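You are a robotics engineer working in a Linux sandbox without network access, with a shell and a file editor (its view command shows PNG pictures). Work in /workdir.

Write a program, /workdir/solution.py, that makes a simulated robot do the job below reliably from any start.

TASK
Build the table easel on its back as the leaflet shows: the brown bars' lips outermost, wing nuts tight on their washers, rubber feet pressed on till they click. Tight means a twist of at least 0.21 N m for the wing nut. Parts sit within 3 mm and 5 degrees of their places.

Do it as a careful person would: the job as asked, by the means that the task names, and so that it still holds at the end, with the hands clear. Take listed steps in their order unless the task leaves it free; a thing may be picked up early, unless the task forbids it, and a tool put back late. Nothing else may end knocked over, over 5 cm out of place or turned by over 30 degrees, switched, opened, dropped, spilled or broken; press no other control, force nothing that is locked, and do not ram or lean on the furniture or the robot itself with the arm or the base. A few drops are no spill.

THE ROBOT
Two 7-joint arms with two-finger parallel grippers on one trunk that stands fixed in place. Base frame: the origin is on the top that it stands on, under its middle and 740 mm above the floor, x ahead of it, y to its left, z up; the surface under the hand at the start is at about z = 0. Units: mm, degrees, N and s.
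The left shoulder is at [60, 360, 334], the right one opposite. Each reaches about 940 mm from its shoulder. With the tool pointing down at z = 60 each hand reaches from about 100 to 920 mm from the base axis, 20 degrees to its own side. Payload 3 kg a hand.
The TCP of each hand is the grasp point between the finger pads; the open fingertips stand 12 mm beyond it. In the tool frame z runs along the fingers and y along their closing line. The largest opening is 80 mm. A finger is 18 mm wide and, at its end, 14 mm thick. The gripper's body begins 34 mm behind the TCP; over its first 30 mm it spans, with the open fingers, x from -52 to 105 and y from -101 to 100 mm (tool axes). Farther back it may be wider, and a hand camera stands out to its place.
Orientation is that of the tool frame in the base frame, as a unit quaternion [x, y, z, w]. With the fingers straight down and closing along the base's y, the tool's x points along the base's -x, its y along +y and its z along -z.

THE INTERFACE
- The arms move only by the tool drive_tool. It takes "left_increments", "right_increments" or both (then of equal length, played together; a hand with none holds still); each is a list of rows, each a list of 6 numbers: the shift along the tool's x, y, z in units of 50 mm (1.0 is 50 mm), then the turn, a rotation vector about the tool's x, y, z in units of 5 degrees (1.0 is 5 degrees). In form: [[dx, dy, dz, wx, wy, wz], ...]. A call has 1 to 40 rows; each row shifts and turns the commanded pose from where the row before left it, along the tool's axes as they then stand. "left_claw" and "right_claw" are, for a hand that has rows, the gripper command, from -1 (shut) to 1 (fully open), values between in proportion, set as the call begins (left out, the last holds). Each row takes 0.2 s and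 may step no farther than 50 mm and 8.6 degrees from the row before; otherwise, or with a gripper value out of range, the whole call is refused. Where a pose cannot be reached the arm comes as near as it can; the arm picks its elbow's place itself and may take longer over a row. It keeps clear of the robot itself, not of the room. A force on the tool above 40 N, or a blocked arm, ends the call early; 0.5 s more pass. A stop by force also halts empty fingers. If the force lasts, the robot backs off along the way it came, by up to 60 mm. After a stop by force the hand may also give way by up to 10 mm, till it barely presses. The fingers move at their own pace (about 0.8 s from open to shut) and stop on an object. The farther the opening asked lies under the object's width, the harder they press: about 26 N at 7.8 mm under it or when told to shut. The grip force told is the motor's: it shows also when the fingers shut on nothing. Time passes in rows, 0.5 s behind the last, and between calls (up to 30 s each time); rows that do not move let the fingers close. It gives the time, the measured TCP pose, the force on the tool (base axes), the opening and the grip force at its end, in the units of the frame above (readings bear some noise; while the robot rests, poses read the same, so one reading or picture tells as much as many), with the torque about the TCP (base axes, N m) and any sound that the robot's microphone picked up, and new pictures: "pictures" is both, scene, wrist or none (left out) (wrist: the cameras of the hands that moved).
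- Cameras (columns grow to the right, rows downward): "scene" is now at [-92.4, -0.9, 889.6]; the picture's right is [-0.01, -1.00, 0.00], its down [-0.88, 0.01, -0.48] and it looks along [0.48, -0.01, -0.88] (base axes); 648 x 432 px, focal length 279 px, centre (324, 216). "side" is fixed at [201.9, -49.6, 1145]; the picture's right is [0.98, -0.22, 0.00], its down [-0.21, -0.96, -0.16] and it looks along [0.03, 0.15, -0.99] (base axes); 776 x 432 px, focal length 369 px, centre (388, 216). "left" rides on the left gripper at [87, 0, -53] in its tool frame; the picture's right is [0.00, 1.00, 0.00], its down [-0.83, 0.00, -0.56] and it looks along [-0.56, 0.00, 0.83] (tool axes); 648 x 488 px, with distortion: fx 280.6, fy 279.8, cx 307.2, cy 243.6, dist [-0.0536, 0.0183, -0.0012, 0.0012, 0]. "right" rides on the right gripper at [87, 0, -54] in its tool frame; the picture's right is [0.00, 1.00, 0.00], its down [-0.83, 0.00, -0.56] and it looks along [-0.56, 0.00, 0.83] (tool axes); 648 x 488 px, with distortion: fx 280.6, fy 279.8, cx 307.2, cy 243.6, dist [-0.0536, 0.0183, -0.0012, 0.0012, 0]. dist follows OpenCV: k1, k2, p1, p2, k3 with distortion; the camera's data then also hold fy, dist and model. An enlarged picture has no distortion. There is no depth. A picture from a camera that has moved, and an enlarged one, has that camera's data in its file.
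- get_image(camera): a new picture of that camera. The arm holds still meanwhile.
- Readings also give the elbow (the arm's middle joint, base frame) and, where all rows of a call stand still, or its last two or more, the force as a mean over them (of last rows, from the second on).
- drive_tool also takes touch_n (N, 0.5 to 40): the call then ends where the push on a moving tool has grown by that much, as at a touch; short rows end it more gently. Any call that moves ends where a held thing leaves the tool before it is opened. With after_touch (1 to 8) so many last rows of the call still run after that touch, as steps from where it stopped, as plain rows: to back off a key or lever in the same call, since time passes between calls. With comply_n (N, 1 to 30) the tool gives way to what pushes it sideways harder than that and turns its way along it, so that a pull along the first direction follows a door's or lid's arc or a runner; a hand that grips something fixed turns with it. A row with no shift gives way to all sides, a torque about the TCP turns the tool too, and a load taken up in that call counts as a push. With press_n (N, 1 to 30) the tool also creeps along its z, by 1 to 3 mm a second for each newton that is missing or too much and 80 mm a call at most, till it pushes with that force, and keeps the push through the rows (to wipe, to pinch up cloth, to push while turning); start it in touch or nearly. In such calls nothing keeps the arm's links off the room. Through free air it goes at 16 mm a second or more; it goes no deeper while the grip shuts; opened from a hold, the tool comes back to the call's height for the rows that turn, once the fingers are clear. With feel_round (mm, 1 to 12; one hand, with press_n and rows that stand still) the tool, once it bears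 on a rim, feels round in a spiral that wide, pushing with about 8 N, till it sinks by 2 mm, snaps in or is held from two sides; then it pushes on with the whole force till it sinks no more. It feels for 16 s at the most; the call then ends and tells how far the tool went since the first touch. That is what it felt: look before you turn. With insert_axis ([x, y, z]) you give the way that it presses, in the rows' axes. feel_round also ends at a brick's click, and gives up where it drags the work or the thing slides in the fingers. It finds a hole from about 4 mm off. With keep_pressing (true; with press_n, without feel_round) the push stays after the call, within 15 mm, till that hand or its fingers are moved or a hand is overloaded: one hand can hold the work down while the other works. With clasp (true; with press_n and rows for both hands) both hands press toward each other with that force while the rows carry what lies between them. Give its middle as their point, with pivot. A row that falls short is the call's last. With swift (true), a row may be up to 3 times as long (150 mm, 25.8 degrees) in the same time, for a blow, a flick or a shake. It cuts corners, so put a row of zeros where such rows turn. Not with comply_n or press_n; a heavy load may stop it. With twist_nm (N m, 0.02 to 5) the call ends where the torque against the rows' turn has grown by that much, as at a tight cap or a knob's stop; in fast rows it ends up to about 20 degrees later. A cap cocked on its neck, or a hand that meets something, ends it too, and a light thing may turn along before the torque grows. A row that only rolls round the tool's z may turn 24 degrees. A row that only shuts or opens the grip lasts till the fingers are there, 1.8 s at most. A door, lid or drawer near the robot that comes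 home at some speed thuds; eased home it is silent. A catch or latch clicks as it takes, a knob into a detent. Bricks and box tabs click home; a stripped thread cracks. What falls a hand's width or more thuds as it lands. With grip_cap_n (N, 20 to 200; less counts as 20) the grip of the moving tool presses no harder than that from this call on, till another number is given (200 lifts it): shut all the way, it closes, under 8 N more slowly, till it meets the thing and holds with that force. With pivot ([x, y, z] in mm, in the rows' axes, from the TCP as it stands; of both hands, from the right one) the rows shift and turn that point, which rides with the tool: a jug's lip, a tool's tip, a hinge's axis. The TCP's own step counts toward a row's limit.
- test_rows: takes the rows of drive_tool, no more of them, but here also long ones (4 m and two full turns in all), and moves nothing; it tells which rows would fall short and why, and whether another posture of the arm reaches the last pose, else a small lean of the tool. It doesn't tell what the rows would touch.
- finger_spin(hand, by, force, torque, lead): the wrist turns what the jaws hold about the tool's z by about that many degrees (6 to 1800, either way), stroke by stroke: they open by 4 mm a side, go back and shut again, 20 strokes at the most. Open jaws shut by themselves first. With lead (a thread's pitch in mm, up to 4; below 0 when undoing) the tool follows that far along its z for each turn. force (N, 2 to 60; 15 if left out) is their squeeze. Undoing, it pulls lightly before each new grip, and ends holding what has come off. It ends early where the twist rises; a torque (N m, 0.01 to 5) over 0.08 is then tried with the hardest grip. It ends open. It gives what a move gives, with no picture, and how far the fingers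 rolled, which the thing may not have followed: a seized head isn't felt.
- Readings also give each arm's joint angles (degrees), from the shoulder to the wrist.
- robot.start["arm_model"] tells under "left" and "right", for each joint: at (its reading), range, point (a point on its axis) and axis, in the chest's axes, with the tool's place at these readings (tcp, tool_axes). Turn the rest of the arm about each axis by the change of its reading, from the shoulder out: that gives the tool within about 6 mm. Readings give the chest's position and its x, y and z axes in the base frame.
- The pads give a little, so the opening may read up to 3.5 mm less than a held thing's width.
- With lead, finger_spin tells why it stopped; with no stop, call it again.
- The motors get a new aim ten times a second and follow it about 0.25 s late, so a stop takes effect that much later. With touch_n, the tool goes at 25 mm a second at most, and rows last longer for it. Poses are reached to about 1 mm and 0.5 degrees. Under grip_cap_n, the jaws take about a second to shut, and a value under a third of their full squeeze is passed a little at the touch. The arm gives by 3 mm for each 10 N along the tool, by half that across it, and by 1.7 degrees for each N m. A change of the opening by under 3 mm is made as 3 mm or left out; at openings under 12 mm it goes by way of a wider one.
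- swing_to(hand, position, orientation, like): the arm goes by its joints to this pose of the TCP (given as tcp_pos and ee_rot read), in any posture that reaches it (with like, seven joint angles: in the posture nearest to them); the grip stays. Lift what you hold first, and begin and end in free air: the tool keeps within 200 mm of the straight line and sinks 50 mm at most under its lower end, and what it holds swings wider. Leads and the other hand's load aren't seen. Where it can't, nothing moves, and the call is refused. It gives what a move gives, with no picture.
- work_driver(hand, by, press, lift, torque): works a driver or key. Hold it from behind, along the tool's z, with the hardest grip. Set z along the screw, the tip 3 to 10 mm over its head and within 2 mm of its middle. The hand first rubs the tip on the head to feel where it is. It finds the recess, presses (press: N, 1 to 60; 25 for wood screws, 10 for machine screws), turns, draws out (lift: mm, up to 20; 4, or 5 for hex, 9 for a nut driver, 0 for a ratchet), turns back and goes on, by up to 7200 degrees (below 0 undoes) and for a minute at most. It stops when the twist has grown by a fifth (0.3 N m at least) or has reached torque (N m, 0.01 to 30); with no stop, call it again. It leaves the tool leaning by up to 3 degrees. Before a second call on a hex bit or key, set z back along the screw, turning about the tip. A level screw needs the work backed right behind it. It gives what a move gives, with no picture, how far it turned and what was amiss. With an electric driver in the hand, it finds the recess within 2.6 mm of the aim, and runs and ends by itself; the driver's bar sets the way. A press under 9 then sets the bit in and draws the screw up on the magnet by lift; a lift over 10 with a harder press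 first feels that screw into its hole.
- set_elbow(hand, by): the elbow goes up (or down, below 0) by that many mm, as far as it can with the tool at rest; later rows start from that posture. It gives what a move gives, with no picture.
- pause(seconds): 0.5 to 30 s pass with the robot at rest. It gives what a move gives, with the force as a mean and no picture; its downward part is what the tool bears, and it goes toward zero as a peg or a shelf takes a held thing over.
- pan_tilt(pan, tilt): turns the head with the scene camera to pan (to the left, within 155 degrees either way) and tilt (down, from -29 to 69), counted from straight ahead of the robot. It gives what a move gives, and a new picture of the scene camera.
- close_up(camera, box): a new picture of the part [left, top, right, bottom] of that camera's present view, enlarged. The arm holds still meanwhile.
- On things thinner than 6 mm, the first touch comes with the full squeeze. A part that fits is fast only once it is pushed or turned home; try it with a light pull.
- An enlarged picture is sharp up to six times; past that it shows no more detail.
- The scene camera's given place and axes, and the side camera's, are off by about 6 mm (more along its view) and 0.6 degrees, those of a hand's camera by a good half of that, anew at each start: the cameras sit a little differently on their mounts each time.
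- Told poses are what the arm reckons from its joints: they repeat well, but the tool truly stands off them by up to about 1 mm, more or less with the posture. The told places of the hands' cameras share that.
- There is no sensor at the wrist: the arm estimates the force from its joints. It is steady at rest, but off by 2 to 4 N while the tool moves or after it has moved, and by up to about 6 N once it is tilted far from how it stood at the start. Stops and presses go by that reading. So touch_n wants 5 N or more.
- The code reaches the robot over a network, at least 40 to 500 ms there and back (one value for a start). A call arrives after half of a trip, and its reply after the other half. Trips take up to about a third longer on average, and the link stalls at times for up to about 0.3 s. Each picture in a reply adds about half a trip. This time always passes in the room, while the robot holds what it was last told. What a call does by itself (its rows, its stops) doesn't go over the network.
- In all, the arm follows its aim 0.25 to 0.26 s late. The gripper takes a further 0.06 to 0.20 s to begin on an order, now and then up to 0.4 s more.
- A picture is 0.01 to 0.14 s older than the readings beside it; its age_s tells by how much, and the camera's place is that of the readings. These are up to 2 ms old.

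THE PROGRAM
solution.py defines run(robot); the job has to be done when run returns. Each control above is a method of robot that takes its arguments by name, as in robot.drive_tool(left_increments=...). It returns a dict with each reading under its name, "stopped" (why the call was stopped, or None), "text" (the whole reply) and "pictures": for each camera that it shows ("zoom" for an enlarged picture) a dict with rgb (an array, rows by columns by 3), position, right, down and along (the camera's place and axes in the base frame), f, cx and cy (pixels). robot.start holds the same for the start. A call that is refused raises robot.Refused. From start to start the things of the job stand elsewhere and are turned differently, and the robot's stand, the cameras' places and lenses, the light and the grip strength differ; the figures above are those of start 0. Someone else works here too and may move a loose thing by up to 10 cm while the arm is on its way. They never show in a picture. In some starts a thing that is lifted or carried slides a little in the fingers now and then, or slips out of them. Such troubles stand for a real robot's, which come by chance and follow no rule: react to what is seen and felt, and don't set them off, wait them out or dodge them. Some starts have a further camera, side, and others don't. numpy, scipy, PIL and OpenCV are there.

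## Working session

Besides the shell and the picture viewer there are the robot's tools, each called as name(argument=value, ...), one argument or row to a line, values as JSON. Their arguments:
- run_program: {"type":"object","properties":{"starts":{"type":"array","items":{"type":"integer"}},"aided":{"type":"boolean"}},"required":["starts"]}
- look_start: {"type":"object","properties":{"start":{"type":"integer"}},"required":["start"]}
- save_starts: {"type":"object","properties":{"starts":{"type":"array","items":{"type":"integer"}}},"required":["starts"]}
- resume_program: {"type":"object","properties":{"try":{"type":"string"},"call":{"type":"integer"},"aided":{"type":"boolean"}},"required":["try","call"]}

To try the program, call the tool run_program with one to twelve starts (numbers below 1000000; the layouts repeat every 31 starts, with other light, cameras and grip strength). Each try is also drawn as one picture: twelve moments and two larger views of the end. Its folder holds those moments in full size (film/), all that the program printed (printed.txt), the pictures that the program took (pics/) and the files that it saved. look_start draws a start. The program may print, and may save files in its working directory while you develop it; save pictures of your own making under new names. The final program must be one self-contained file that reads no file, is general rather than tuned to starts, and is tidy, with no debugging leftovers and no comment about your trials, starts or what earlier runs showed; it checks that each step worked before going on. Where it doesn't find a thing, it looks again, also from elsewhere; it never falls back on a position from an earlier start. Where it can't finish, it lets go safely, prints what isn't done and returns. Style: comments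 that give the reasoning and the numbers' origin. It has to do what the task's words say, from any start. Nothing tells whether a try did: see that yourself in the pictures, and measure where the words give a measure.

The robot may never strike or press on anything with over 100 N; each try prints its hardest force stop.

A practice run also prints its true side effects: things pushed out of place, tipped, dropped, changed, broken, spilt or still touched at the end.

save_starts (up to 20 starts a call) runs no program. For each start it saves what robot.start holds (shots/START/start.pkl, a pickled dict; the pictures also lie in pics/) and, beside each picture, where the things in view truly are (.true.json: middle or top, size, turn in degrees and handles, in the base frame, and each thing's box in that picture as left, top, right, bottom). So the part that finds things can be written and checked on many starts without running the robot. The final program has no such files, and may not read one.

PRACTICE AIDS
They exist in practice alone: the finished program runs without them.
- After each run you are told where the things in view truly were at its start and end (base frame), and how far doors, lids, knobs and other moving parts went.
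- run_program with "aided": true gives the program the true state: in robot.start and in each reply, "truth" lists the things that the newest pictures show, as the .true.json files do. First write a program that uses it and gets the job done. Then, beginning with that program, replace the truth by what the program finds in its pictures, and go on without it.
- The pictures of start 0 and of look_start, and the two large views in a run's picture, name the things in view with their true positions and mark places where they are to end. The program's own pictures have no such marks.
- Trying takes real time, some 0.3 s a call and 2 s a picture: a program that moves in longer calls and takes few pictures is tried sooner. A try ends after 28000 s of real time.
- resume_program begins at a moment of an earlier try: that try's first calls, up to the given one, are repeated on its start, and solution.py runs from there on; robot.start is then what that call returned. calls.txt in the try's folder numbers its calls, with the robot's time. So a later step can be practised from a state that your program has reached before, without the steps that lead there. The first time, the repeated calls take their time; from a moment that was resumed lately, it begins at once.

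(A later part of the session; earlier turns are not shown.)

```bash
cd /workdir; wc -l src/*; cat src/a_base.py src/b_arm.py src/c_shapes.py
```

```text
   112 src/a_base.py
   141 src/b_arm.py
   128 src/c_shapes.py
   368 src/d_view.py
   136 src/e_space.py
   320 src/f_move.py
   243 src/g_bench.py
   318 src/h_grasp.py
   415 src/i_steps.py
   230 src/j_job.py
  2411 total
import itertools
from collections import namedtuple
from contextlib import suppress
from functools import lru_cache

import cv2
import numpy as np
from scipy import ndimage
from scipy.optimize import least_squares
from scipy.spatial import ConvexHull
from scipy.spatial.transform import Rotation

HANDS = ("left", "right")
OTHER = {"left": "right", "right": "left"}


class Trouble(Exception):
    """A step did not work. point, if given, is where things may no longer lie as they did."""

    def __init__(self, reason, point=None):
        super().__init__(reason)
        self.point = point


# ---------------------------------------------------------------- poses
# A pose is a 4 x 4 matrix; lengths are in mm and angles in degrees.

def shift(x=0.0, y=0.0, z=0.0):
    T = np.eye(4)
    T[:3, 3] = x, y, z
    return T


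def turn(axis, angle):
    i, j = {"x": (1, 2), "y": (2, 0), "z": (0, 1)}[axis]
    c, s = np.cos(np.radians(angle)), np.sin(np.radians(angle))
    T = np.eye(4)
    T[i, i], T[i, j], T[j, i], T[j, j] = c, -s, s, c
    return T


def twist(v):
    """The pose for a shift v[:3] and a rotation vector v[3:]."""
    T = shift(*v[:3])
    T[:3, :3] = Rotation.from_rotvec(v[3:], degrees=True).as_matrix()
    return T


def untwist(T):
    return np.r_[T[:3, 3], Rotation.from_matrix(T[:3, :3]).as_rotvec(degrees=True)]


def inv(T):
    out = np.eye(4)
    out[:3, :3] = T[:3, :3].T
    out[:3, 3] = -T[:3, :3].T @ T[:3, 3]
    return out


def carry(T, points):
    return np.asarray(points, float) @ T[:3, :3].T + T[:3, 3]


def flat(x, y, z=0.0, yaw=0.0):
    return shift(x, y, z) @ turn("z", yaw)


def heading(v):
    return np.degrees(np.arctan2(v[1], v[0]))


def wrap(angle):
    return (angle + 180) % 360 - 180


def norm(v):
    return np.linalg.norm(v, axis=-1)


def down(point, yaw, tilt=0.0):
    """Tool pose with the fingers down and the camera's side toward yaw; tilt raises that side."""
    return flat(*point, yaw) @ turn("x", 180) @ turn("y", tilt)


def raised(T, by):
    return shift(z=by) @ T


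def at_least(T, z):
    return raised(T, max(0, z - T[2, 3]))


def lean(T):
    """How far T's z axis is from upright."""
    return np.degrees(np.arccos(np.clip(T[2, 2], -1, 1)))


def roll_of(T):
    """How far T is turned from upright about its own x."""
    return np.degrees(np.arctan2(T[2, 1], T[2, 2]))


def between(A, B, step, angle):
    """Poses on the straight way from A to B, B included, no farther apart than step and angle."""
    way, spin = B[:3, 3] - A[:3, 3], untwist(inv(A) @ B)[3:]
    count = max(1, int(np.ceil(max(norm(way) / step, norm(spin) / angle) - 1e-6)))
    shares = np.arange(1, count + 1)[:, None] / count
    poses = np.tile(A, (count, 1, 1))
    poses[:, :3, :3] = A[:3, :3] @ Rotation.from_rotvec(shares * spin, degrees=True).as_matrix()
    poses[:, :3, 3] += shares * way
    return list(poses)


# ---------------------------------------------------------------- the arms
# Link lengths and joint ranges are those of robot.start["arm_model"], put in Denavit-Hartenberg
# form (a, d, alpha). A joint reading r stands for the angle SIGN * r + ZERO.

SHOULDER = {"left": np.array([60.0, 360, 334]), "right": np.array([60.0, -360, 334])}
SIGN = {"left": np.array([-1, 1, -1, -1, -1, -1, -1]), "right": np.array([1, 1, 1, -1, 1, -1, 1])}
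ZERO = {"left": np.array([0, 0, 0, 0, 0, 180, -45]), "right": np.array([0, 0, 0, 0, 0, 180, 45])}
LINKS = np.array([turn("x", alpha) @ shift(a, 0, d) for a, d, alpha in [
    (0, 0, 0), (0, 0, -90), (0, 316, 90), (82.5, 0, 90), (-82.5, 384, -90), (0, 0, 90), (88, 0, 90)]])
TOOL = {"left": flat(0, 0, 207, -135), "right": flat(0, 0, 207, 135)}
RANGE = np.array([[-164, 164], [-99, 99], [-164, 164], [-174, -6], [-164, 164], [1, 213], [-164, 164]])

# Balls (x, y, z, radius) that fill the seven links and the hand, each in its own frame.
BALLS = [
    [(0, -70, 0, 58), (0, -30, 0, 60), (0, 0, -70, 60), (0, 0, -120, 60), (0, 0, -170, 60)],
    [(0, 0, 30, 60), (0, 0, 70, 58), (0, -70, 0, 58), (0, -120, 0, 58), (0, -170, 0, 58)],
    [(0, 0, -60, 55), (0, 0, -100, 60), (80, 55, 0, 55), (80, 20, 0, 55)],
    [(0, 0, 20, 55), (0, 0, 55, 55), (-80, 95, 0, 58), (-80, 60, 0, 55)],
    [(0, 0, -260, 56), (0, 0, -220, 55), (0, 50, -180, 42), (0, 80, -130, 30), (0, 88, -80, 30), (0, 35, 0, 50), (0, 78, 0, 50)],
    [(0, 0, 5, 50), (86, 35, 0, 47), (86, -10, 0, 47)],
    [(0, 0, 70, 46), (35, 35, 82, 30), (55, 55, 84, 25)],
    [(0, y, z, 24) for y in (-80, -48, -16, 16, 48, 80) for z in (-54, -86)]
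    + [(88, 0, -63, 21), (55, 0, -80, 14), (-40, 0, -62, 23)],
]
BALL_LINK = np.array([i for i, link in enumerate(BALLS) for _ in link])
BALL_AT = np.array([ball for link in BALLS for ball in link], float)
# What never moves: the two arms' plinths, and the camera's post between them with its clamp.
PLINTHS = np.array([(60 + x, side + y, z, r) for side in (360, -360) for x, y, z, r in [
    (0, 0, 35, 74), (0, 0, 95, 68), (-60, 45, 20, 60), (-60, -45, 20, 60), (-70, 0, 65, 62)]], float)
POST = np.array([(0, 0, 25, 48), (0, 0, 70, 42), (40, 0, 110, 30), (-5, 0, 115, 36), (-70, 0, 120, 38)]
                + [(-10 - 0.25 * rise, 0, 150 + rise, 26) for rise in range(0, 760, 38)], float)


def link_frames(hand, q):
    """Frames of the seven links and of the tool for the postures q: (n, 8, 4, 4)."""
    q = np.radians(np.atleast_2d(q))
    joints = np.zeros(q.shape + (4, 4))
    joints[..., 0, 0] = joints[..., 1, 1] = np.cos(q)
    joints[..., 1, 0] = np.sin(q)
    joints[..., 0, 1] = -joints[..., 1, 0]
    joints[..., 2, 2] = joints[..., 3, 3] = 1
    steps, frames = LINKS @ joints, np.empty((len(q), 8, 4, 4))
    T = shift(*SHOULDER[hand])
    for i in range(7):
        T = frames[:, i] = T @ steps[:, i]
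    frames[:, 7] = T @ TOOL[hand]
    return frames


def solve_arm(hand, T):
    """All postures that reach T, in closed form for every third degree of the last joint.

    The last joint fixes the wrist centre, whose distance from the shoulder gives the elbow's bend;
    the forearm lies square to the sixth axis (two ways), and the shoulder follows (two ways).
    """
    def dot(a, b):
        return (a * b).sum(-1, keepdims=True)

    x7, y7, z7, centre = (T @ inv(TOOL[hand]))[:3].T
    q7 = np.radians(np.repeat(np.arange(-162, 163, 3.0), 4))[:, None]
    wrist_way = np.resize([1, 1, -1, -1], len(q7))[:, None]
    shoulder_way = np.resize([1, -1], len(q7))[:, None]
    x6, z6 = np.cos(q7) * x7 - np.sin(q7) * y7, np.sin(q7) * x7 + np.cos(q7) * y7
    reach = centre - 88 * x6 - SHOULDER[hand]
    upper, fore, offset = 316, 384, 82.5
    a, b = upper * fore - offset ** 2, offset * (upper + fore)
    with np.errstate(invalid="ignore", divide="ignore"):
        spare = dot(reach, reach) - upper ** 2 - fore ** 2 - 2 * offset ** 2
        q4 = -np.arccos(spare / 2 / np.hypot(a, b)) - np.arctan2(b, a)
        s, c = np.sin(q4), np.cos(q4)
        across, along = upper * s + offset * c - offset, upper * c - offset * s + fore
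        u, v = dot(x6, reach), -dot(z7, reach)
        q6 = np.arctan2(u, v) + wrist_way * np.arccos(along / np.hypot(u, v))
        z5, x5 = np.sin(q6) * x6 - np.cos(q6) * z7, np.cos(q6) * x6 + np.sin(q6) * z7
        x4 = (reach - along * z5) / across
        q5 = np.arctan2(dot(x4, z6), dot(x4, x5))
        z3, x3 = s * x4 + c * z5, c * x4 - s * z5
        q2 = shoulder_way * np.arccos(z3[:, 2:])
        q1 = np.arctan2(shoulder_way * z3[:, 1:2], shoulder_way * z3[:, :1])
        x2 = np.c_[np.cos(q2) * np.cos(q1), np.cos(q2) * np.sin(q1), -np.sin(q2)]
        q3 = np.arctan2(dot(x3, np.c_[-np.sin(q1), np.cos(q1), 0 * q1]), dot(x3, x2))
        q = np.degrees(np.c_[q1, q2, q3, q4, q5, q6, q7])
        q[:, 5] = (q[:, 5] + 70) % 360 - 70
    return q[((q >= RANGE[:, 0]) & (q <= RANGE[:, 1])).all(1)]


def glide(hand, q, poses):
    """The postures that rows through these poses lead to: the arm moves its joints the least it can."""
    path = [np.array(q, float)]
    frames = link_frames(hand, q)[0]
    for T in [T for A, B in zip([frames[7]] + list(poses), poses) for T in between(A, B, 25, 8)]:
        for _ in range(6):
            axes, arms = frames[:7, :3, 2], frames[7, :3, 3] - frames[:7, :3, 3]
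            J = np.r_[np.cross(axes, arms).T / 200, axes.T]     # 200 mm weigh as much as a radian
            R = T[:3, :3] @ frames[7, :3, :3].T
            miss = np.r_[(T[:3, 3] - frames[7, :3, 3]) / 200, (R - R.T)[[2, 0, 1], [1, 2, 0]] / 2]
            step = np.degrees(J.T @ np.linalg.solve(J @ J.T + 1e-3 * np.eye(6), miss))
            path.append(path[-1] + step / max(1, abs(step).max() / 10))
            frames = link_frames(hand, path[-1])[0]
            if abs(step).max() < 10 and norm(J @ np.radians(step) - miss) < 0.005:
                break
        else:
            path.append(RANGE[:, 1] + 1.0)      # by a singular posture the joints would race; that counts as out of range
        if ((path[-1] < RANGE[:, 0]) | (path[-1] > RANGE[:, 1])).any():
            break


def awkwardness(q):
    """0 for a plain elbow-up posture; grows with twisted links, a long reach and near the joints' ends."""
    room = np.minimum(q - RANGE[:, 0], RANGE[:, 1] - q)
    wanted = np.array([20, 12, 20, 11, 20, 15, 15])
    return (6 * (np.maximum(0, 1 - room / wanted) ** 2).sum(-1) + (np.maximum(0, q[..., 3] + 95) / 25) ** 2
            + (q[..., 2] / 50) ** 2 + (q[..., 4] / 70) ** 2 + (q[..., 0] / 130) ** 2)


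def shakiness(q):
    """A further cost for fine work near singular postures, where the joints race and the tool strays by some mm."""
    frames = link_frames("left", q)
    axes = frames[:, :7, :3, 2]
    J = np.concatenate([np.cross(axes, frames[:, 7:, :3, 3] - frames[:, :7, :3, 3]) / 200, axes], -1)
    return (np.maximum(0, 0.16 - np.linalg.svd(J, compute_uv=False)[:, -1]) / 0.025) ** 2


def arm_balls(frames):
    """The centres (n, m, 3) of an arm's balls."""
    F = frames[:, BALL_LINK]
    return (F[..., :3, :3] @ BALL_AT[:, :3, None])[..., 0] + F[..., :3, 3]


def arms_apart(hand, path, beside):
    """Least distance between an arm in any of these postures and the other in the posture beside."""
    return gap(arm_balls(link_frames(hand, path)), BALL_AT[:, 3], arm_balls(link_frames(OTHER[hand], beside)), BALL_AT[:, 3]).min()


def gap(a, ra, b, rb):
    """Least distance between two sets of balls, for each posture."""
    squares = (a * a).sum(-1)[..., None] + (b * b).sum(-1)[..., None, :] - 2 * a @ np.swapaxes(b, -1, -2)
    return (np.sqrt(np.maximum(squares, 0)) - ra[:, None] - rb).min((-2, -1))


# ---------------------------------------------------------------- the parts
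# Sizes are those of the kit, measured in the hand cameras' pictures. Every part has z up and its
# origin on its underside, midway between its holes.

class Shape:
    """A part as convex solids, with points along the edges that a camera can find.

    solids: (corners, ink), with no ink for mere bulk; rings: (pose, radius, ink within), rims that
    face along the pose's z.
    """

    def __init__(self, solids, rings=()):
        self.solids = [np.array(corners, float) for corners, _ in solids]
        self.inks = [ink for _, ink in solids]
        self.colour = self.inks[0]
        self.corners = np.vstack(self.solids)
        self.middle = (self.corners.min(0) + self.corners.max(0)) / 2
        self.radius = norm(self.corners - self.middle).max()
        self.slender = np.ptp(self.corners[:, 0]) > 4 * np.ptp(self.corners[:, 1])
        self.faces, rows = [], []
        for index, corners in enumerate(self.solids):
            hull = ConvexHull(corners)
            self.faces.append(np.unique(hull.equations.round(5), axis=0))
            normal = hull.equations[:, :3]
            for i, j in [(i, j) for i, near in enumerate(hull.neighbors) for j in near if i < j]:
                if self.inks[index] and normal[i] @ normal[j] < 0.9999:
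                    a, b = corners[np.intersect1d(hull.simplices[i], hull.simplices[j])]
                    count = int(min(norm(b - a) / 2, 5) + norm(b - a) / 12 + 0.6)
                    lower, upper = sorted((normal[i], normal[j]), key=lambda face: face[2])
                    rows += [(a + (b - a) * (k + 0.5) / count, (b - a) / norm(b - a), upper, lower,
                              index, self.inks[index]) for k in range(count)]
        for (T, radius, ink), angle in itertools.product(rings, range(0, 360, 15)):
            out, along, up = (T @ turn("z", angle))[:3, :3].T
            rows.append((T[:3, 3] + radius * out, along, up, -out, -1, ink))
        self.point, self.along, self.face_a, self.face_b, self.solid, self.ink = map(np.array, zip(*rows))
        self.brim = (self.face_a[:, 2] > 0.99) & (abs(self.face_b[:, 2]) < 0.01) & (self.ink == "wood")
        self.cloud = np.vstack([self.point, self.corners])

    def at(self, T):
        return [carry(T, solid) for solid in self.solids]

    def resting(self, T=np.eye(4)):
        """The pose in which the part, turned by T, rests on z = 0 with its middle over the origin."""
        return shift(*-carry(T, self.middle)[:2], -carry(T, self.corners)[:, 2].min()) @ T


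def block(x0, x1, y0, y1, z0, z1):
    return list(itertools.product((x0, x1), (y0, y1), (z0, z1)))


def lathe(profile, T=np.eye(4), sides=24):
    """Corners of a round solid about T's z axis; profile lists (radius, height)."""
    angles = np.arange(sides) * 2 * np.pi / sides
    return carry(T, [(r * np.cos(a), r * np.sin(a), z) for r, z in profile for a in angles])


FRAME_TOP, PLY = 14.0, 12.0                 # thickness of the frame, and of the sticks and bars
STUD_TOP, DOWEL_TOP = 50.0, 22.0
BAR_TOP = FRAME_TOP + 2 * PLY
DOWELS = np.array([(-87.5, 0), (87.5, 0)])  # the frame's x runs from the long cross bar to the short one
STUDS = np.array([(-87.5, 75), (-87.5, -75), (87.5, 37), (87.5, -37)])
LEG_SPAN = norm(STUDS[2] - STUDS[0])
PEG_ROOT, PEG_TIP = -LEG_SPAN / 2 - 55, -LEG_SPAN / 2 - 69
WASHER_THICK, NUT_BOSS, FOOT_LONG = 1.6, 8.0, 20.0
BOARD_TOP, PERCH_TOP = 9.0, 17.0
PERCHES = np.array([(x, -48, PERCH_TOP) for x in (-78, -26, 26, 78)])       # where the washers lie on the board
STUD_PROFILE = [(3, 39), (3, STUD_TOP - 1.3), (2, STUD_TOP)]


def drilled(solids, span):
    return Shape(solids, [(shift(side * span / 2, 0, PLY), 3.55, "hole") for side in (1, -1)])


def lipped(half, span, lip_half, lip_top):
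    """A brown bar; its pale lip stands along the edge at +y."""
    return drilled([(block(-half, half, -12, 12, 0, PLY), "wood"),
                    (block(-lip_half, lip_half, 4, 12, PLY, lip_top), "pale")], span)


def wing(side):
    outline = [(5, 1.6), (11, 4), (16.1, 10.3), (15.2, 16), (13.6, 17.7), (9.2, 17.7), (4.7, 8)]
    return [(side * x, y, z) for x, z in outline for y in (-1.5, 1.5)]


SHAPES = {
    "frame": Shape(
        [(block(-99.5, -75.5, -90, 90, 0, FRAME_TOP), "wood"), (block(75.5, 99.5, -52, 52, 0, FRAME_TOP), "wood"),
         (block(-75.5, 75.5, -11, 11, 0, FRAME_TOP), "wood")]
        + [(lathe([(3, FRAME_TOP), (3, DOWEL_TOP)], shift(*d), 12), "hole") for d in DOWELS]
        + [(lathe(STUD_PROFILE, shift(*s), 12), "steel") for s in STUDS]),
    "mast": drilled([(block(-102.5, 162.5, -10, 10, 0, PLY) + block(177.5, 177.5, -5, 5, 0, PLY)[:4], "wood")], 175),
    "leg": drilled([(block(PEG_ROOT, LEG_SPAN / 2 + 18, -9, 9, 0, PLY), "wood"),
                    (lathe([(5, PEG_TIP), (5, PEG_ROOT)], shift(z=PLY / 2) @ turn("y", 90), 16), "wood")], LEG_SPAN),
    "ledge": lipped(92, 150, 45, 32),
    "bar": lipped(54, 74, 12, 24),
    # A washer's flank mirrors what it lies on, so only its top face shows.
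    "washer": Shape([(lathe([(9, WASHER_THICK - 0.05), (9, WASHER_THICK)]), "grey"), (lathe([(4, 0), (4, 1)], sides=4), None)],
                    [(shift(z=WASHER_THICK), 3.3, "rim")]),
    "nut": Shape([(lathe([(6.9, 0), (5.6, NUT_BOSS)]), "brass"), (wing(1), "brass"), (wing(-1), "brass")],
                 [(shift(z=NUT_BOSS), 3.15, "rim")]),
    "foot": Shape([(lathe([(8, 0), (9, FOOT_LONG - 2), (7.7, FOOT_LONG)]), "black")]),     # its mouth is at z = 0
    "board": Shape([(block(-100, 100, -70, 70, 0, BOARD_TOP), "board")]
                   + [(block(x - 5, x + 5, y - 13, y + 13, BOARD_TOP, z), None) for x, y, z in PERCHES]),
    "stud": Shape([(lathe(STUD_PROFILE, sides=16), "steel")], [(shift(z=STUD_TOP), 2, "rim")]),
}
STICKS = ("mast", "leg", "ledge", "bar")
WOOD = ("frame",) + STICKS
KIT = {"frame": 1, "board": 1, "mast": 1, "leg": 2, "ledge": 1, "bar": 1, "washer": 4, "nut": 4, "foot": 2}
# The ways in which a loose part can lie, the plain one first.
RESTS = {**dict.fromkeys(("frame", "board", "washer"), [np.eye(4)]),
         **dict.fromkeys(("mast", "leg"), [np.eye(4), turn("x", 90)]),
         "ledge": [turn("x", roll) for roll in (0, -90, 90, 129)], "bar": [turn("x", roll) for roll in (0, -90, 90, 143)],
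         "nut": [np.eye(4), turn("x", 114), turn("y", 47)],
         "foot": [np.eye(4), turn("y", 87), turn("y", 180)]}
TENT = np.array(block(0, 193, -210, 210, 0, 0)[::2] + [(130, y, 265) for y in (-210, 210)])    # a leaflet, stood up


def hand_solids(opening):
    """The pads, the fingers' shanks and the hand's body in the tool frame, a little oversize."""
    solids = [block(-20, 20, -102, 102, -100, -33)]
    for side in (1, -1):
        inner = opening / 2 - 0.4
        pad = block(-9.6, 9.6, inner, inner + 15, -7.5, 12.5)
        shank = block(-9.6, 9.6, inner + 6, inner + 15.5, -7, -6) + block(-11.5, 11.5, inner + 10, inner + 27, -36, -22)
        solids += [np.array(pad) * (1, side, 1), np.array(shank) * (1, side, 1)]
    return [np.array(solid, float) for solid in solids]
```

```bash
cd /workdir; cat src/e_space.py src/f_move.py
```

```text
# ---------------------------------------------------------------- free space

MAP_CORNER, MAP_SIZE = np.array([-150, -1100]), np.array([1000, 2200])     # the table, in cells of 1 mm
MOST_AWKWARD = 7
# path lists the postures on the way through the poses; slack is how far they cut into the arms' usual distances;
# mate, where both arms work together, lists the other arm's postures.
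Plan = namedtuple("Plan", "hand poses path cost slack mate", defaults=[0, None])


def skin(x0, x1, y0, y1, z0, z1, step):
    """Points all over a box."""
    ticks = [np.linspace(a, b, int(np.ceil((b - a) / step)) + 1) for a, b in ((x0, x1), (y0, y1), (z0, z1))]
    points = np.stack(np.meshgrid(*ticks), -1).reshape(-1, 3)
    return points[((points == (x0, y0, z0)) | (points == (x1, y1, z1))).any(1)]


@lru_cache(None)
def hand_points(opening):
    """Points on the fingers, the hand's body, the box behind it and the camera, in the tool frame."""
    points = [skin(-20, 20, -102, 102, -90, -33, 11), skin(-53, -20, -26, 26, -80, -44, 12),
              skin(66, 91, -23, 23, -80, -48, 12), skin(91, 105, -23, 23, -85, -66, 12)]
    for side in (1, -1):
        inner = opening / 2
        finger = [skin(-9, 9, inner, inner + 14, -6, 12, 4.7), skin(-10, 10, inner + 8, inner + 20, -21, -13, 8),
                  skin(-11, 11, inner + 10, inner + 27, -33, -22, 8)]
        points += [part * (1, side, 1) for part in finger]
    return np.vstack(points)


def outward(hand, T):
    """The level direction from an arm's base toward T."""
    way = (T[:3, 3] - SHOULDER[hand]) * (1, 1, 0)
    return way / norm(way)


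def parked(hand):
    """Where an idle hand waits: high, and out on its own side."""
    side = 1 if hand == "left" else -1
    return down((330, 590 * side, 400), 180 + 40 * side, 20)


@lru_cache(None)
def parked_posture(hand):
    q = solve_arm(hand, parked(hand))
    return q[awkwardness(q).argmin()]


class Space:
    """The room as the arms must respect it: a map of heights for what is low, faces for what is tall.

    Under a map of heights a hand that is clear somewhere is clear all the way up from there, so
    hands come and go straight up and down.
    """

    def __init__(self, heights=None, tall=()):
        self.heights = np.zeros(MAP_SIZE, np.uint8) if heights is None else heights
        self.tall = list(tall)

    def plus(self, solids, margin=1):
        heights = self.heights.copy()
        for corners in solids:
            cells = corners[:, :2] - MAP_CORNER
            low = np.clip(cells.min(0) - margin - 2, 0, MAP_SIZE - 1).astype(int)
            high = np.clip(cells.max(0) + margin + 3, low + 1, MAP_SIZE).astype(int)
            top = np.uint8(np.clip(np.ceil(corners[:, 2].max()), 0, 255))
            window = heights[low[0]:high[0], low[1]:high[1]]
            np.maximum(window, stencil(window.shape, [cells - low], margin) * top, out=window)
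        return Space(heights, self.tall)

    def height(self, points):
        cells = np.clip((points[..., :2] - MAP_CORNER + 0.5).astype(int), 0, MAP_SIZE - 1)
        return self.heights[cells[..., 0], cells[..., 1]]

    def off_tall(self, points):
        """How far, at least, each point is from all tall things."""
        apart = np.full(points.shape[:-1], 1e3)
        for faces in self.tall:
            apart = np.minimum(apart, (points @ faces[:, :3].T + faces[:, 3]).max(-1))
        return apart

    def headroom(self, poses, points, margin=10):
        """For each pose, how high these points of it stand over what is under them; -1000 by a tall thing."""
        poses = np.reshape(poses, (-1, 4, 4))
        placed = points @ poses[:, :3, :3].transpose(0, 2, 1) + poses[:, None, :3, 3]
        room = (placed[..., 2] - self.height(placed)).min(1)
        return np.where(self.off_tall(placed).min(1) > margin, room, -1e3)

    def admits(self, hand, q, beside=None, slack=0):
        """Which postures keep the arm off itself, the other arm (in the posture beside) and the room.

        The gaps are those from which on the robot's own guard always lets an arm pass; up to 16 mm nearer
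        it may, and else it only stops the arm short.
        """
        q = np.atleast_2d(q)
        balls, radii = arm_balls(link_frames(hand, q)), BALL_AT[:, 3]
        other = arm_balls(link_frames(OTHER[hand], parked_posture(OTHER[hand]) if beside is None else beside))
        root, moving, outer, links = BALL_LINK < 2, BALL_LINK > 1, BALL_LINK > 3, (BALL_LINK > 1) & (BALL_LINK < 7)
        guarded = radii + np.where(BALL_LINK == 7, 30, 10)      # it keeps the hand farther off the arms' bases
        return (((q >= RANGE[:, 0]) & (q <= RANGE[:, 1])).all(1)
                & (gap(balls[:, outer], guarded[outer], balls[:, root], radii[root]) > 15 - slack)
                & (gap(balls[:, moving], guarded[moving], PLINTHS[:, :3], PLINTHS[:, 3]) > 12 - slack)
                & (gap(balls[:, moving], radii[moving], POST[:, :3], POST[:, 3]) > 12 - slack)
                & (gap(balls[:, moving], radii[moving], other, radii) > 44 - slack)
                & ((self.off_tall(balls[:, links]) - radii[links]).min(1) > 12 - min(slack, 4))
                & ((balls[:, links, 2] - radii[links] - self.height(balls[:, links])).min(1) > 15 - min(slack, 4)))

    def postures(self, hand, T, beside=None, slack=0):
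        """Up to five admitted postures that reach T, plainest first and no two alike."""
        q = solve_arm(hand, T)
        q = q[awkwardness(q) < MOST_AWKWARD]
        cost = awkwardness(q) + shakiness(q)
        q = q[cost.argsort()][:(cost < MOST_AWKWARD).sum()]
        unlike = []
        while len(q) and len(unlike) < 14:
            unlike.append(q[0])
            q = q[abs(q - q[0]).max(1) > 11]
        return np.array(unlike)[self.admits(hand, unlike, beside, slack)][:5] if unlike else q

    def takes(self, tool, opening):
        """Whether there is room for a hand."""
        return self.headroom(tool, hand_points(round(opening)))[0] > -0.1

    def plan(self, hand, poses, key=-1, beside=None, slack=0):
        """A plan for rows through these poses, with the posture chosen at poses[key]; or None."""
        key %= len(poses)
        best = None
        for start in self.postures(hand, poses[key], beside, slack):
            if best and best.cost < awkwardness(start) + shakiness(start)[0] + 0.7:
                break
            path = np.vstack([glide(hand, start, poses[:key][::-1])[::-1], glide(hand, start, poses[key + 1:])])
            cost = (awkwardness(path) + shakiness(path)).max()
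            if cost < (best.cost if best else MOST_AWKWARD) and self.admits(hand, path, beside, slack).all():
                best = Plan(hand, list(poses), path, cost, slack)
        return best


# ---------------------------------------------------------------- moving and looking

CRUISE = 12         # headroom for a hand and its load on the way
LOW = 76            # at this height they clear every loose part, wherever it may have been moved to
CHANCE = np.random.default_rng(0)


def joint_line(a, b, step):
    """Postures on the straight way from a to b, b included, no farther apart than step."""
    return np.linspace(a, b, int(abs(b - a).max() / step) + 2)[1:]


class Link:
    """The robot, with its newest readings."""

    def __init__(self, robot):
        self.robot, self.reading, self.still = robot, robot.start, True
        self.arms = {hand: Arm(self, hand) for hand in HANDS}

    def call(self, control, **arguments):
        try:
            self.reading = getattr(self.robot, control)(**arguments)
        except self.robot.Refused as refusal:
            raise Trouble(f"the robot refused {control}") from refusal
        self.still = control == "pause"
        return self.reading

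    def settle(self):
        """An arm creeps on by about 1 mm after its move's reply; wait that out before measuring."""
        if not self.still:
            self.call("pause", seconds=0.6)


class Arm:
    """One arm. Rows go on from the pose last commanded, so that pose is kept here as aim."""

    def __init__(self, link, hand):
        self.link, self.hand = link, hand
        self.aim = self.pose
        self.load = None            # the Part that it carries, with its pose in the tool frame
        self.anchored = False       # whether it holds the easel for the other hand
        self.lens = link.reading["pictures"][hand]
        self.mount = MOUNT          # where its camera sits
        self.mat = None             # the mat's colour in that camera

    @property
    def other(self):
        return self.link.arms[OTHER[self.hand]]

    def read(self, name):
        return np.array(self.link.reading[f"{self.hand}_{name}"], float)

    @property
    def pose(self):
        T = shift(*self.read("tcp_pos"))
        T[:3, :3] = Rotation.from_quat(self.read("ee_rot")).as_matrix()
        return T

    @property
    def q(self):
        return SIGN[self.hand] * self.read("joint angles") + ZERO[self.hand]

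    @property
    def opening(self):
        return float(self.read("opening"))

    def go(self, *poses, step=35, angle=8, opening=None, wait=0, rest=0, **options):
        """Rows through these poses, between wait and rest rows that stand still. Gives why they ended early, if they did."""
        aims = [self.aim] * (1 + wait)
        for T in poses:
            if abs(T - aims[-1]).max() > 1e-4:
                aims += between(aims[-1], T, step, angle)
        aims += aims[-1:] * rest
        if opening is not None:
            options[f"{self.hand}_claw"] = opening / 40 - 1
        for first in range(0, len(aims) - 1, 40):
            part = aims[first:first + 41]
            rows = np.array([untwist(inv(A) @ B) for A, B in zip(part, part[1:])])
            options[f"{self.hand}_increments"] = (rows / (50, 50, 50, 5, 5, 5)).round(7).tolist()
            reply = self.link.call("drive_tool", **options)
            self.aim, self.link.still = part[-1], rest > 1
            if self.judge(reply, part[-1][:3, 3] - part[0][:3, 3], "touch_n" in options):
                return reply["stopped"]
        return None

    def judge(self, reply, way=None, feeling=False):
        """Keep aim true after a call, and raise Trouble if it ended in a way that wasn't asked for."""
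        why = reply["stopped"] or ""
        short = not why and "out of reach" in reply["text"] and norm(untwist(inv(self.aim) @ self.pose)) > 4
        if "on the row's line" in why and norm(way) > 0.1:
            way = way / norm(way)
            self.aim = shift(*way * (way @ (self.pose - self.aim)[:3, 3])) @ self.aim
        elif why or short:
            self.aim = self.pose
        if self.load is not None and ("left the tool" in why or self.opening < 1):
            self.load = None
            raise Trouble("a part slipped out of the fingers", self.pose[:3, 3])
        if short or "blocked" in why or ("passed its limit" in why and not feeling):
            raise Trouble(f"the {self.hand} arm fell short or met something")
        return bool(why)

    def resync(self):
        """In free air the tool keeps within 0.8 mm and 0.4 degrees of its aim; any more is an error of aim."""
        miss = untwist(inv(self.aim) @ self.pose)
        if norm(miss[:3]) > 1.2 or norm(miss[3:]) > 0.6:
            self.aim = self.pose

    def grip(self, opening):
        self.go(rest=1, opening=opening)

    def rise(self, by, **options):
        self.go(raised(self.aim, by), **options)

    def sink(self, T, force=6, step=4):
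        """Go to T gently; tells whether a touch ended the move."""
        return self.go(T, step=step, touch_n=force) is not None

    def centre(self, T, way=(0, 0, 1)):
        """Go to T and work off the 0.7 mm by which the joints' friction leaves the tool beside a line along way."""
        self.go(T, step=12, rest=2)
        for _ in range(4):
            miss = np.cross(way, np.cross((T - self.pose)[:3, 3], way))
            if norm(miss) < 0.35:
                break
            self.go(shift(*0.6 * miss) @ self.aim, rest=2)

    def feel_in(self, way, force=8):
        """Let the robot feel for a hole that the load has just missed, pressing along this way."""
        self.go(rest=3, feel_round=5, press_n=force, insert_axis=(self.aim[:3, :3].T @ way).tolist())
        self.aim = self.pose

    def let_go(self, room=14):
        self.load, self.anchored = None, False
        self.grip(min(self.opening + room, 80))

    def measure_load(self, view, give, reaches, slides=()):
        """How the load truly sits in the fingers, and the support for that; slides are the slips to reckon with."""
        view.hide(None)
        expected = view.tool @ self.load.T  #DBG

        def fitted(slip):
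            T = view.tool @ twist(slip) @ self.load.T
            return fit(view, self.load.shape, T, np.array(give, float), reaches, T[:3, :3])

        best = fitted(np.zeros(6))
        if best[1] < 0.7 and slides:
            # Among many tries one fits a little better by chance, so a slide has to fit clearly better.
            slid = max(map(fitted, slides), key=lambda find: find[1])
            best = slid if slid[1] > best[1] + 0.2 else best
        note("in hand", self.load.kind, untwist(inv(expected) @ best[0]), "%.2f" % best[1])  #DBG
        tag(view, "in hand", kind=self.load.kind, T0=expected, T1=best[0], score=best[1], count=len(self.load.shape.solids))  #DBG
        return inv(view.tool) @ best[0], best[1]

    def swing(self, q):
        """Go to a posture by the joints, in stages so short that the robot has no cause to leave the straight way."""
        for stage in joint_line(self.q, q, 40):
            T = link_frames(self.hand, stage)[0, 7]
            try:
                reply = self.link.call(
                    "swing_to", hand=self.hand, position=T[:3, 3].tolist(),
                    orientation=Rotation.from_matrix(T[:3, :3]).as_quat().tolist(),
                    like=((stage - ZERO[self.hand]) * SIGN[self.hand]).tolist())
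            except Trouble:
                return False
            self.aim = T
            self.judge(reply)
        return True

    def clear(self, space, path, headroom, slack=0):
        """Whether the arm, its hand and its load are clear in all these postures."""
        if not space.admits(self.hand, path, self.other.q, 4 + slack).all():
            return False
        poses, points = link_frames(self.hand, path)[:, 7], hand_points(10 * int(np.ceil(self.opening / 10)))
        if self.load is not None:
            cloud = carry(self.load.T, self.load.shape.cloud[::1 + len(self.load.shape.cloud) // 200])
            points = np.vstack([points, cloud])
            if headroom > 0:
                robot = np.vstack([PLINTHS, POST, np.c_[arm_balls(link_frames(self.other.hand, self.other.q))[0], BALL_AT[:, 3]]])
                placed = np.array([carry(T, cloud[::2]) for T in poses])
                apart = np.minimum(gap(placed, np.zeros(placed.shape[1]), robot[:, :3], robot[:, 3]), space.off_tall(placed).min(1))
                if apart.min() < min(14, apart[0] - 2, apart[-1] - 2):      # it may well have lain nearer than that
                    return False
        return space.headroom(poses, points, 3).min() > headroom

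    def can_follow(self, space, q, plan):
        path = glide(self.hand, q, plan.poses[1:])
        return (space.admits(self.hand, path, self.other.q, plan.slack).all() and awkwardness(path).max() < plan.cost + 1
                and (plan.mate is None or arms_apart(self.other.hand, plan.mate, path[-1]) > 50))

    def by_rows(self, space, plan):
        """Poses for a low way up, across and down to the plan's first pose, if rows can get there."""
        start, goal = self.aim, plan.poses[0]
        arc = link_frames(self.hand, np.linspace(self.q, plan.path[0], 9)[1:-1])[:, 7]
        line = arc.copy()
        line[:, :3, 3] = np.linspace(start[:3, 3], goal[:3, 3], 9)[1:-1]
        ways = ([[]] if norm(untwist(inv(start) @ goal)[3:]) < 150 else []) + [line, arc]
        for level, way in itertools.product((LOW, 105, 160, 240, 330, 400), ways):
            across = [at_least(T, level) for T in (*way, goal)]
            up = glide(self.hand, self.q, [at_least(start, level)])
            over = glide(self.hand, up[-1], across)
            if awkwardness(over).max() < max(plan.cost, awkwardness(self.q)) + 3 and self.clear(space, over, CRUISE):
                last = glide(self.hand, over[-1], [goal])
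                if self.clear(space, np.vstack([up, last]), -99, plan.slack) and self.can_follow(space, last[-1], plan):
                    return [at_least(start, level), *across, goal]
        return None

    def by_joints(self, space, goal, direct):
        """Postures that lead to the posture goal, with up to two drawn at random on the way; or None."""
        def link(a, b):
            path = joint_line(a, b, 3)
            high = link_frames(self.hand, path)[:, 7, 2, 3].min() > LOW - 10
            return high and (len(path) < 3 or self.clear(space, path[1:-1], CRUISE - 4))

        start = self.q
        if direct and link(start, goal):
            return [goal]
        from_start, to_goal = [], []
        for spread in np.linspace(10, 45, 400):
            via = start + CHANCE.random() * (goal - start) + CHANCE.normal(0, spread, 7)
            if awkwardness(via) > 12 or not self.clear(space, via[None], CRUISE):
                continue
            leaves, arrives = link(start, via), link(via, goal)
            if leaves and arrives:
                return [via, goal]
            for first, second in [(via, end) for end in to_goal[-6:] if leaves] + [(end, via) for end in from_start[-6:] if arrives]:
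                if link(first, second):
                    return [first, second, goal]
            if leaves:
                from_start.append(via)
            if arrives:
                to_goal.append(via)
        return None

    def travel(self, space, plan):
        """Bring the tool to the plan's first pose, in a posture from which the rest of it can follow."""
        if not self.other.anchored:
            self.other.make_way(space, plan)
        remedies = [self.ease, self.park] if self.other.anchored else [self.other.park, self.ease, self.park]
        while not self.try_travel(space, plan):
            if not remedies:
                raise Trouble(f"the {self.hand} arm found no way")
            remedies.pop(0)(space)

    def ease(self, space):
        """Get out of a cramped or stretched posture, toward a reach of 400 mm, if there is room to."""
        reach = norm((self.aim[:3, 3] - SHOULDER[self.hand])[:2])
        T = shift(*outward(self.hand, self.aim) * np.clip(400 - reach, -60, 60)) @ at_least(self.aim, LOW + 30)
        if space.takes(raised(T, -CRUISE), 80):
            with suppress(Trouble):     # as far as it gets will do
                self.go(at_least(self.aim, LOW), T, step=15)

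    def try_travel(self, space, plan):
        def aloft(q, T):
            """Swings begin and end in free air."""
            for level in (LOW + 24, LOW):
                path = glide(self.hand, q, [at_least(T, level)])
                if space.admits(self.hand, path, self.other.q, 4).all():
                    break
            return at_least(T, level), path[-1]

        poses = self.by_rows(space, plan)
        if poses is not None:
            self.go(*poses)
            self.resync()
            # Rows leave the elbow to the robot; a swing puts it just where it is wanted.
            if plan.mate is None or self.can_follow(space, self.q, plan):
                return True
        self.go(aloft(self.q, self.aim)[0])
        for direct in (True, False, False):     # the robot's own planner turns down about one way in fifty
            postures = self.by_joints(space, aloft(plan.path[0], plan.poses[0])[1], direct)
            if postures is None:
                break
            if all(self.swing(q) for q in postures):
                self.go(plan.poses[0])
                return True
        return False

    def park(self, space):
        plan = Plan(self.hand, [parked(self.hand)], parked_posture(self.hand)[None], 0.5)
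        if norm((self.aim - plan.poses[0])[:3, 3]) > 5 and not self.try_travel(space, plan):
            self.ease(space)
            if not self.try_travel(space, plan):
                raise Trouble(f"the {self.hand} arm could not draw back")

    def make_way(self, space, plan):
        """Park, unless this arm is well away from the other's plan."""
        theirs = np.vstack([np.linspace(self.other.q, plan.path[0], 6), plan.path])
        if arms_apart(plan.hand, theirs, self.q) < 170:
            self.park(space)

    def look(self, point=None, radius=None):
        """A picture of the ball of that radius round point, enlarged up to six times; or the whole view."""
        self.link.settle()
        size = np.array(self.lens["rgb"].shape[1::-1])
        half, centre = size[0] / 2, size / 2
        if point is not None:
            x, y, z = carry(inv(self.pose @ self.mount), point)
            z = max(z, 20)
            slope = np.array([x, y]) / z
            # A ball looks larger off the lens's axis, and the lens draws it in by 4 % at 45 degrees.
            half = np.clip(self.lens["f"] * radius / z * np.hypot(1, norm(slope)) * 4 / 3, size[0] / 12, half)
            centre = (self.lens["cx"], self.lens["cy"]) + self.lens["f"] * slope * (1 - 0.04 * min(slope @ slope, 1.5))
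        half = half * size / size[0]
        centre = np.clip(centre, half, size - half)
        reply = self.link.robot.close_up(camera=self.hand, box=[int(v) for v in np.r_[centre - half, centre + half].round()])
        return View(reply["pictures"]["zoom"], self.read("tcp_pos"), self.opening, self.mount, self.mat, self.load)

    def calibrate(self):
        """Find how the camera sits, from the pads open and nearly shut. Tells whether they were seen well."""
        views = []
        for opening in (80, 24):
            self.go(rest=4, opening=opening)
            views.append(self.look(carry(self.pose, (0, 0, 3)), 45))
        mount, share = seat_camera(views)
        note("calibrate", self.hand, untwist(inv(MOUNT) @ mount), share)  #DBG
        if share > 0.7:
            self.mount = mount
        return share > 0.7
```

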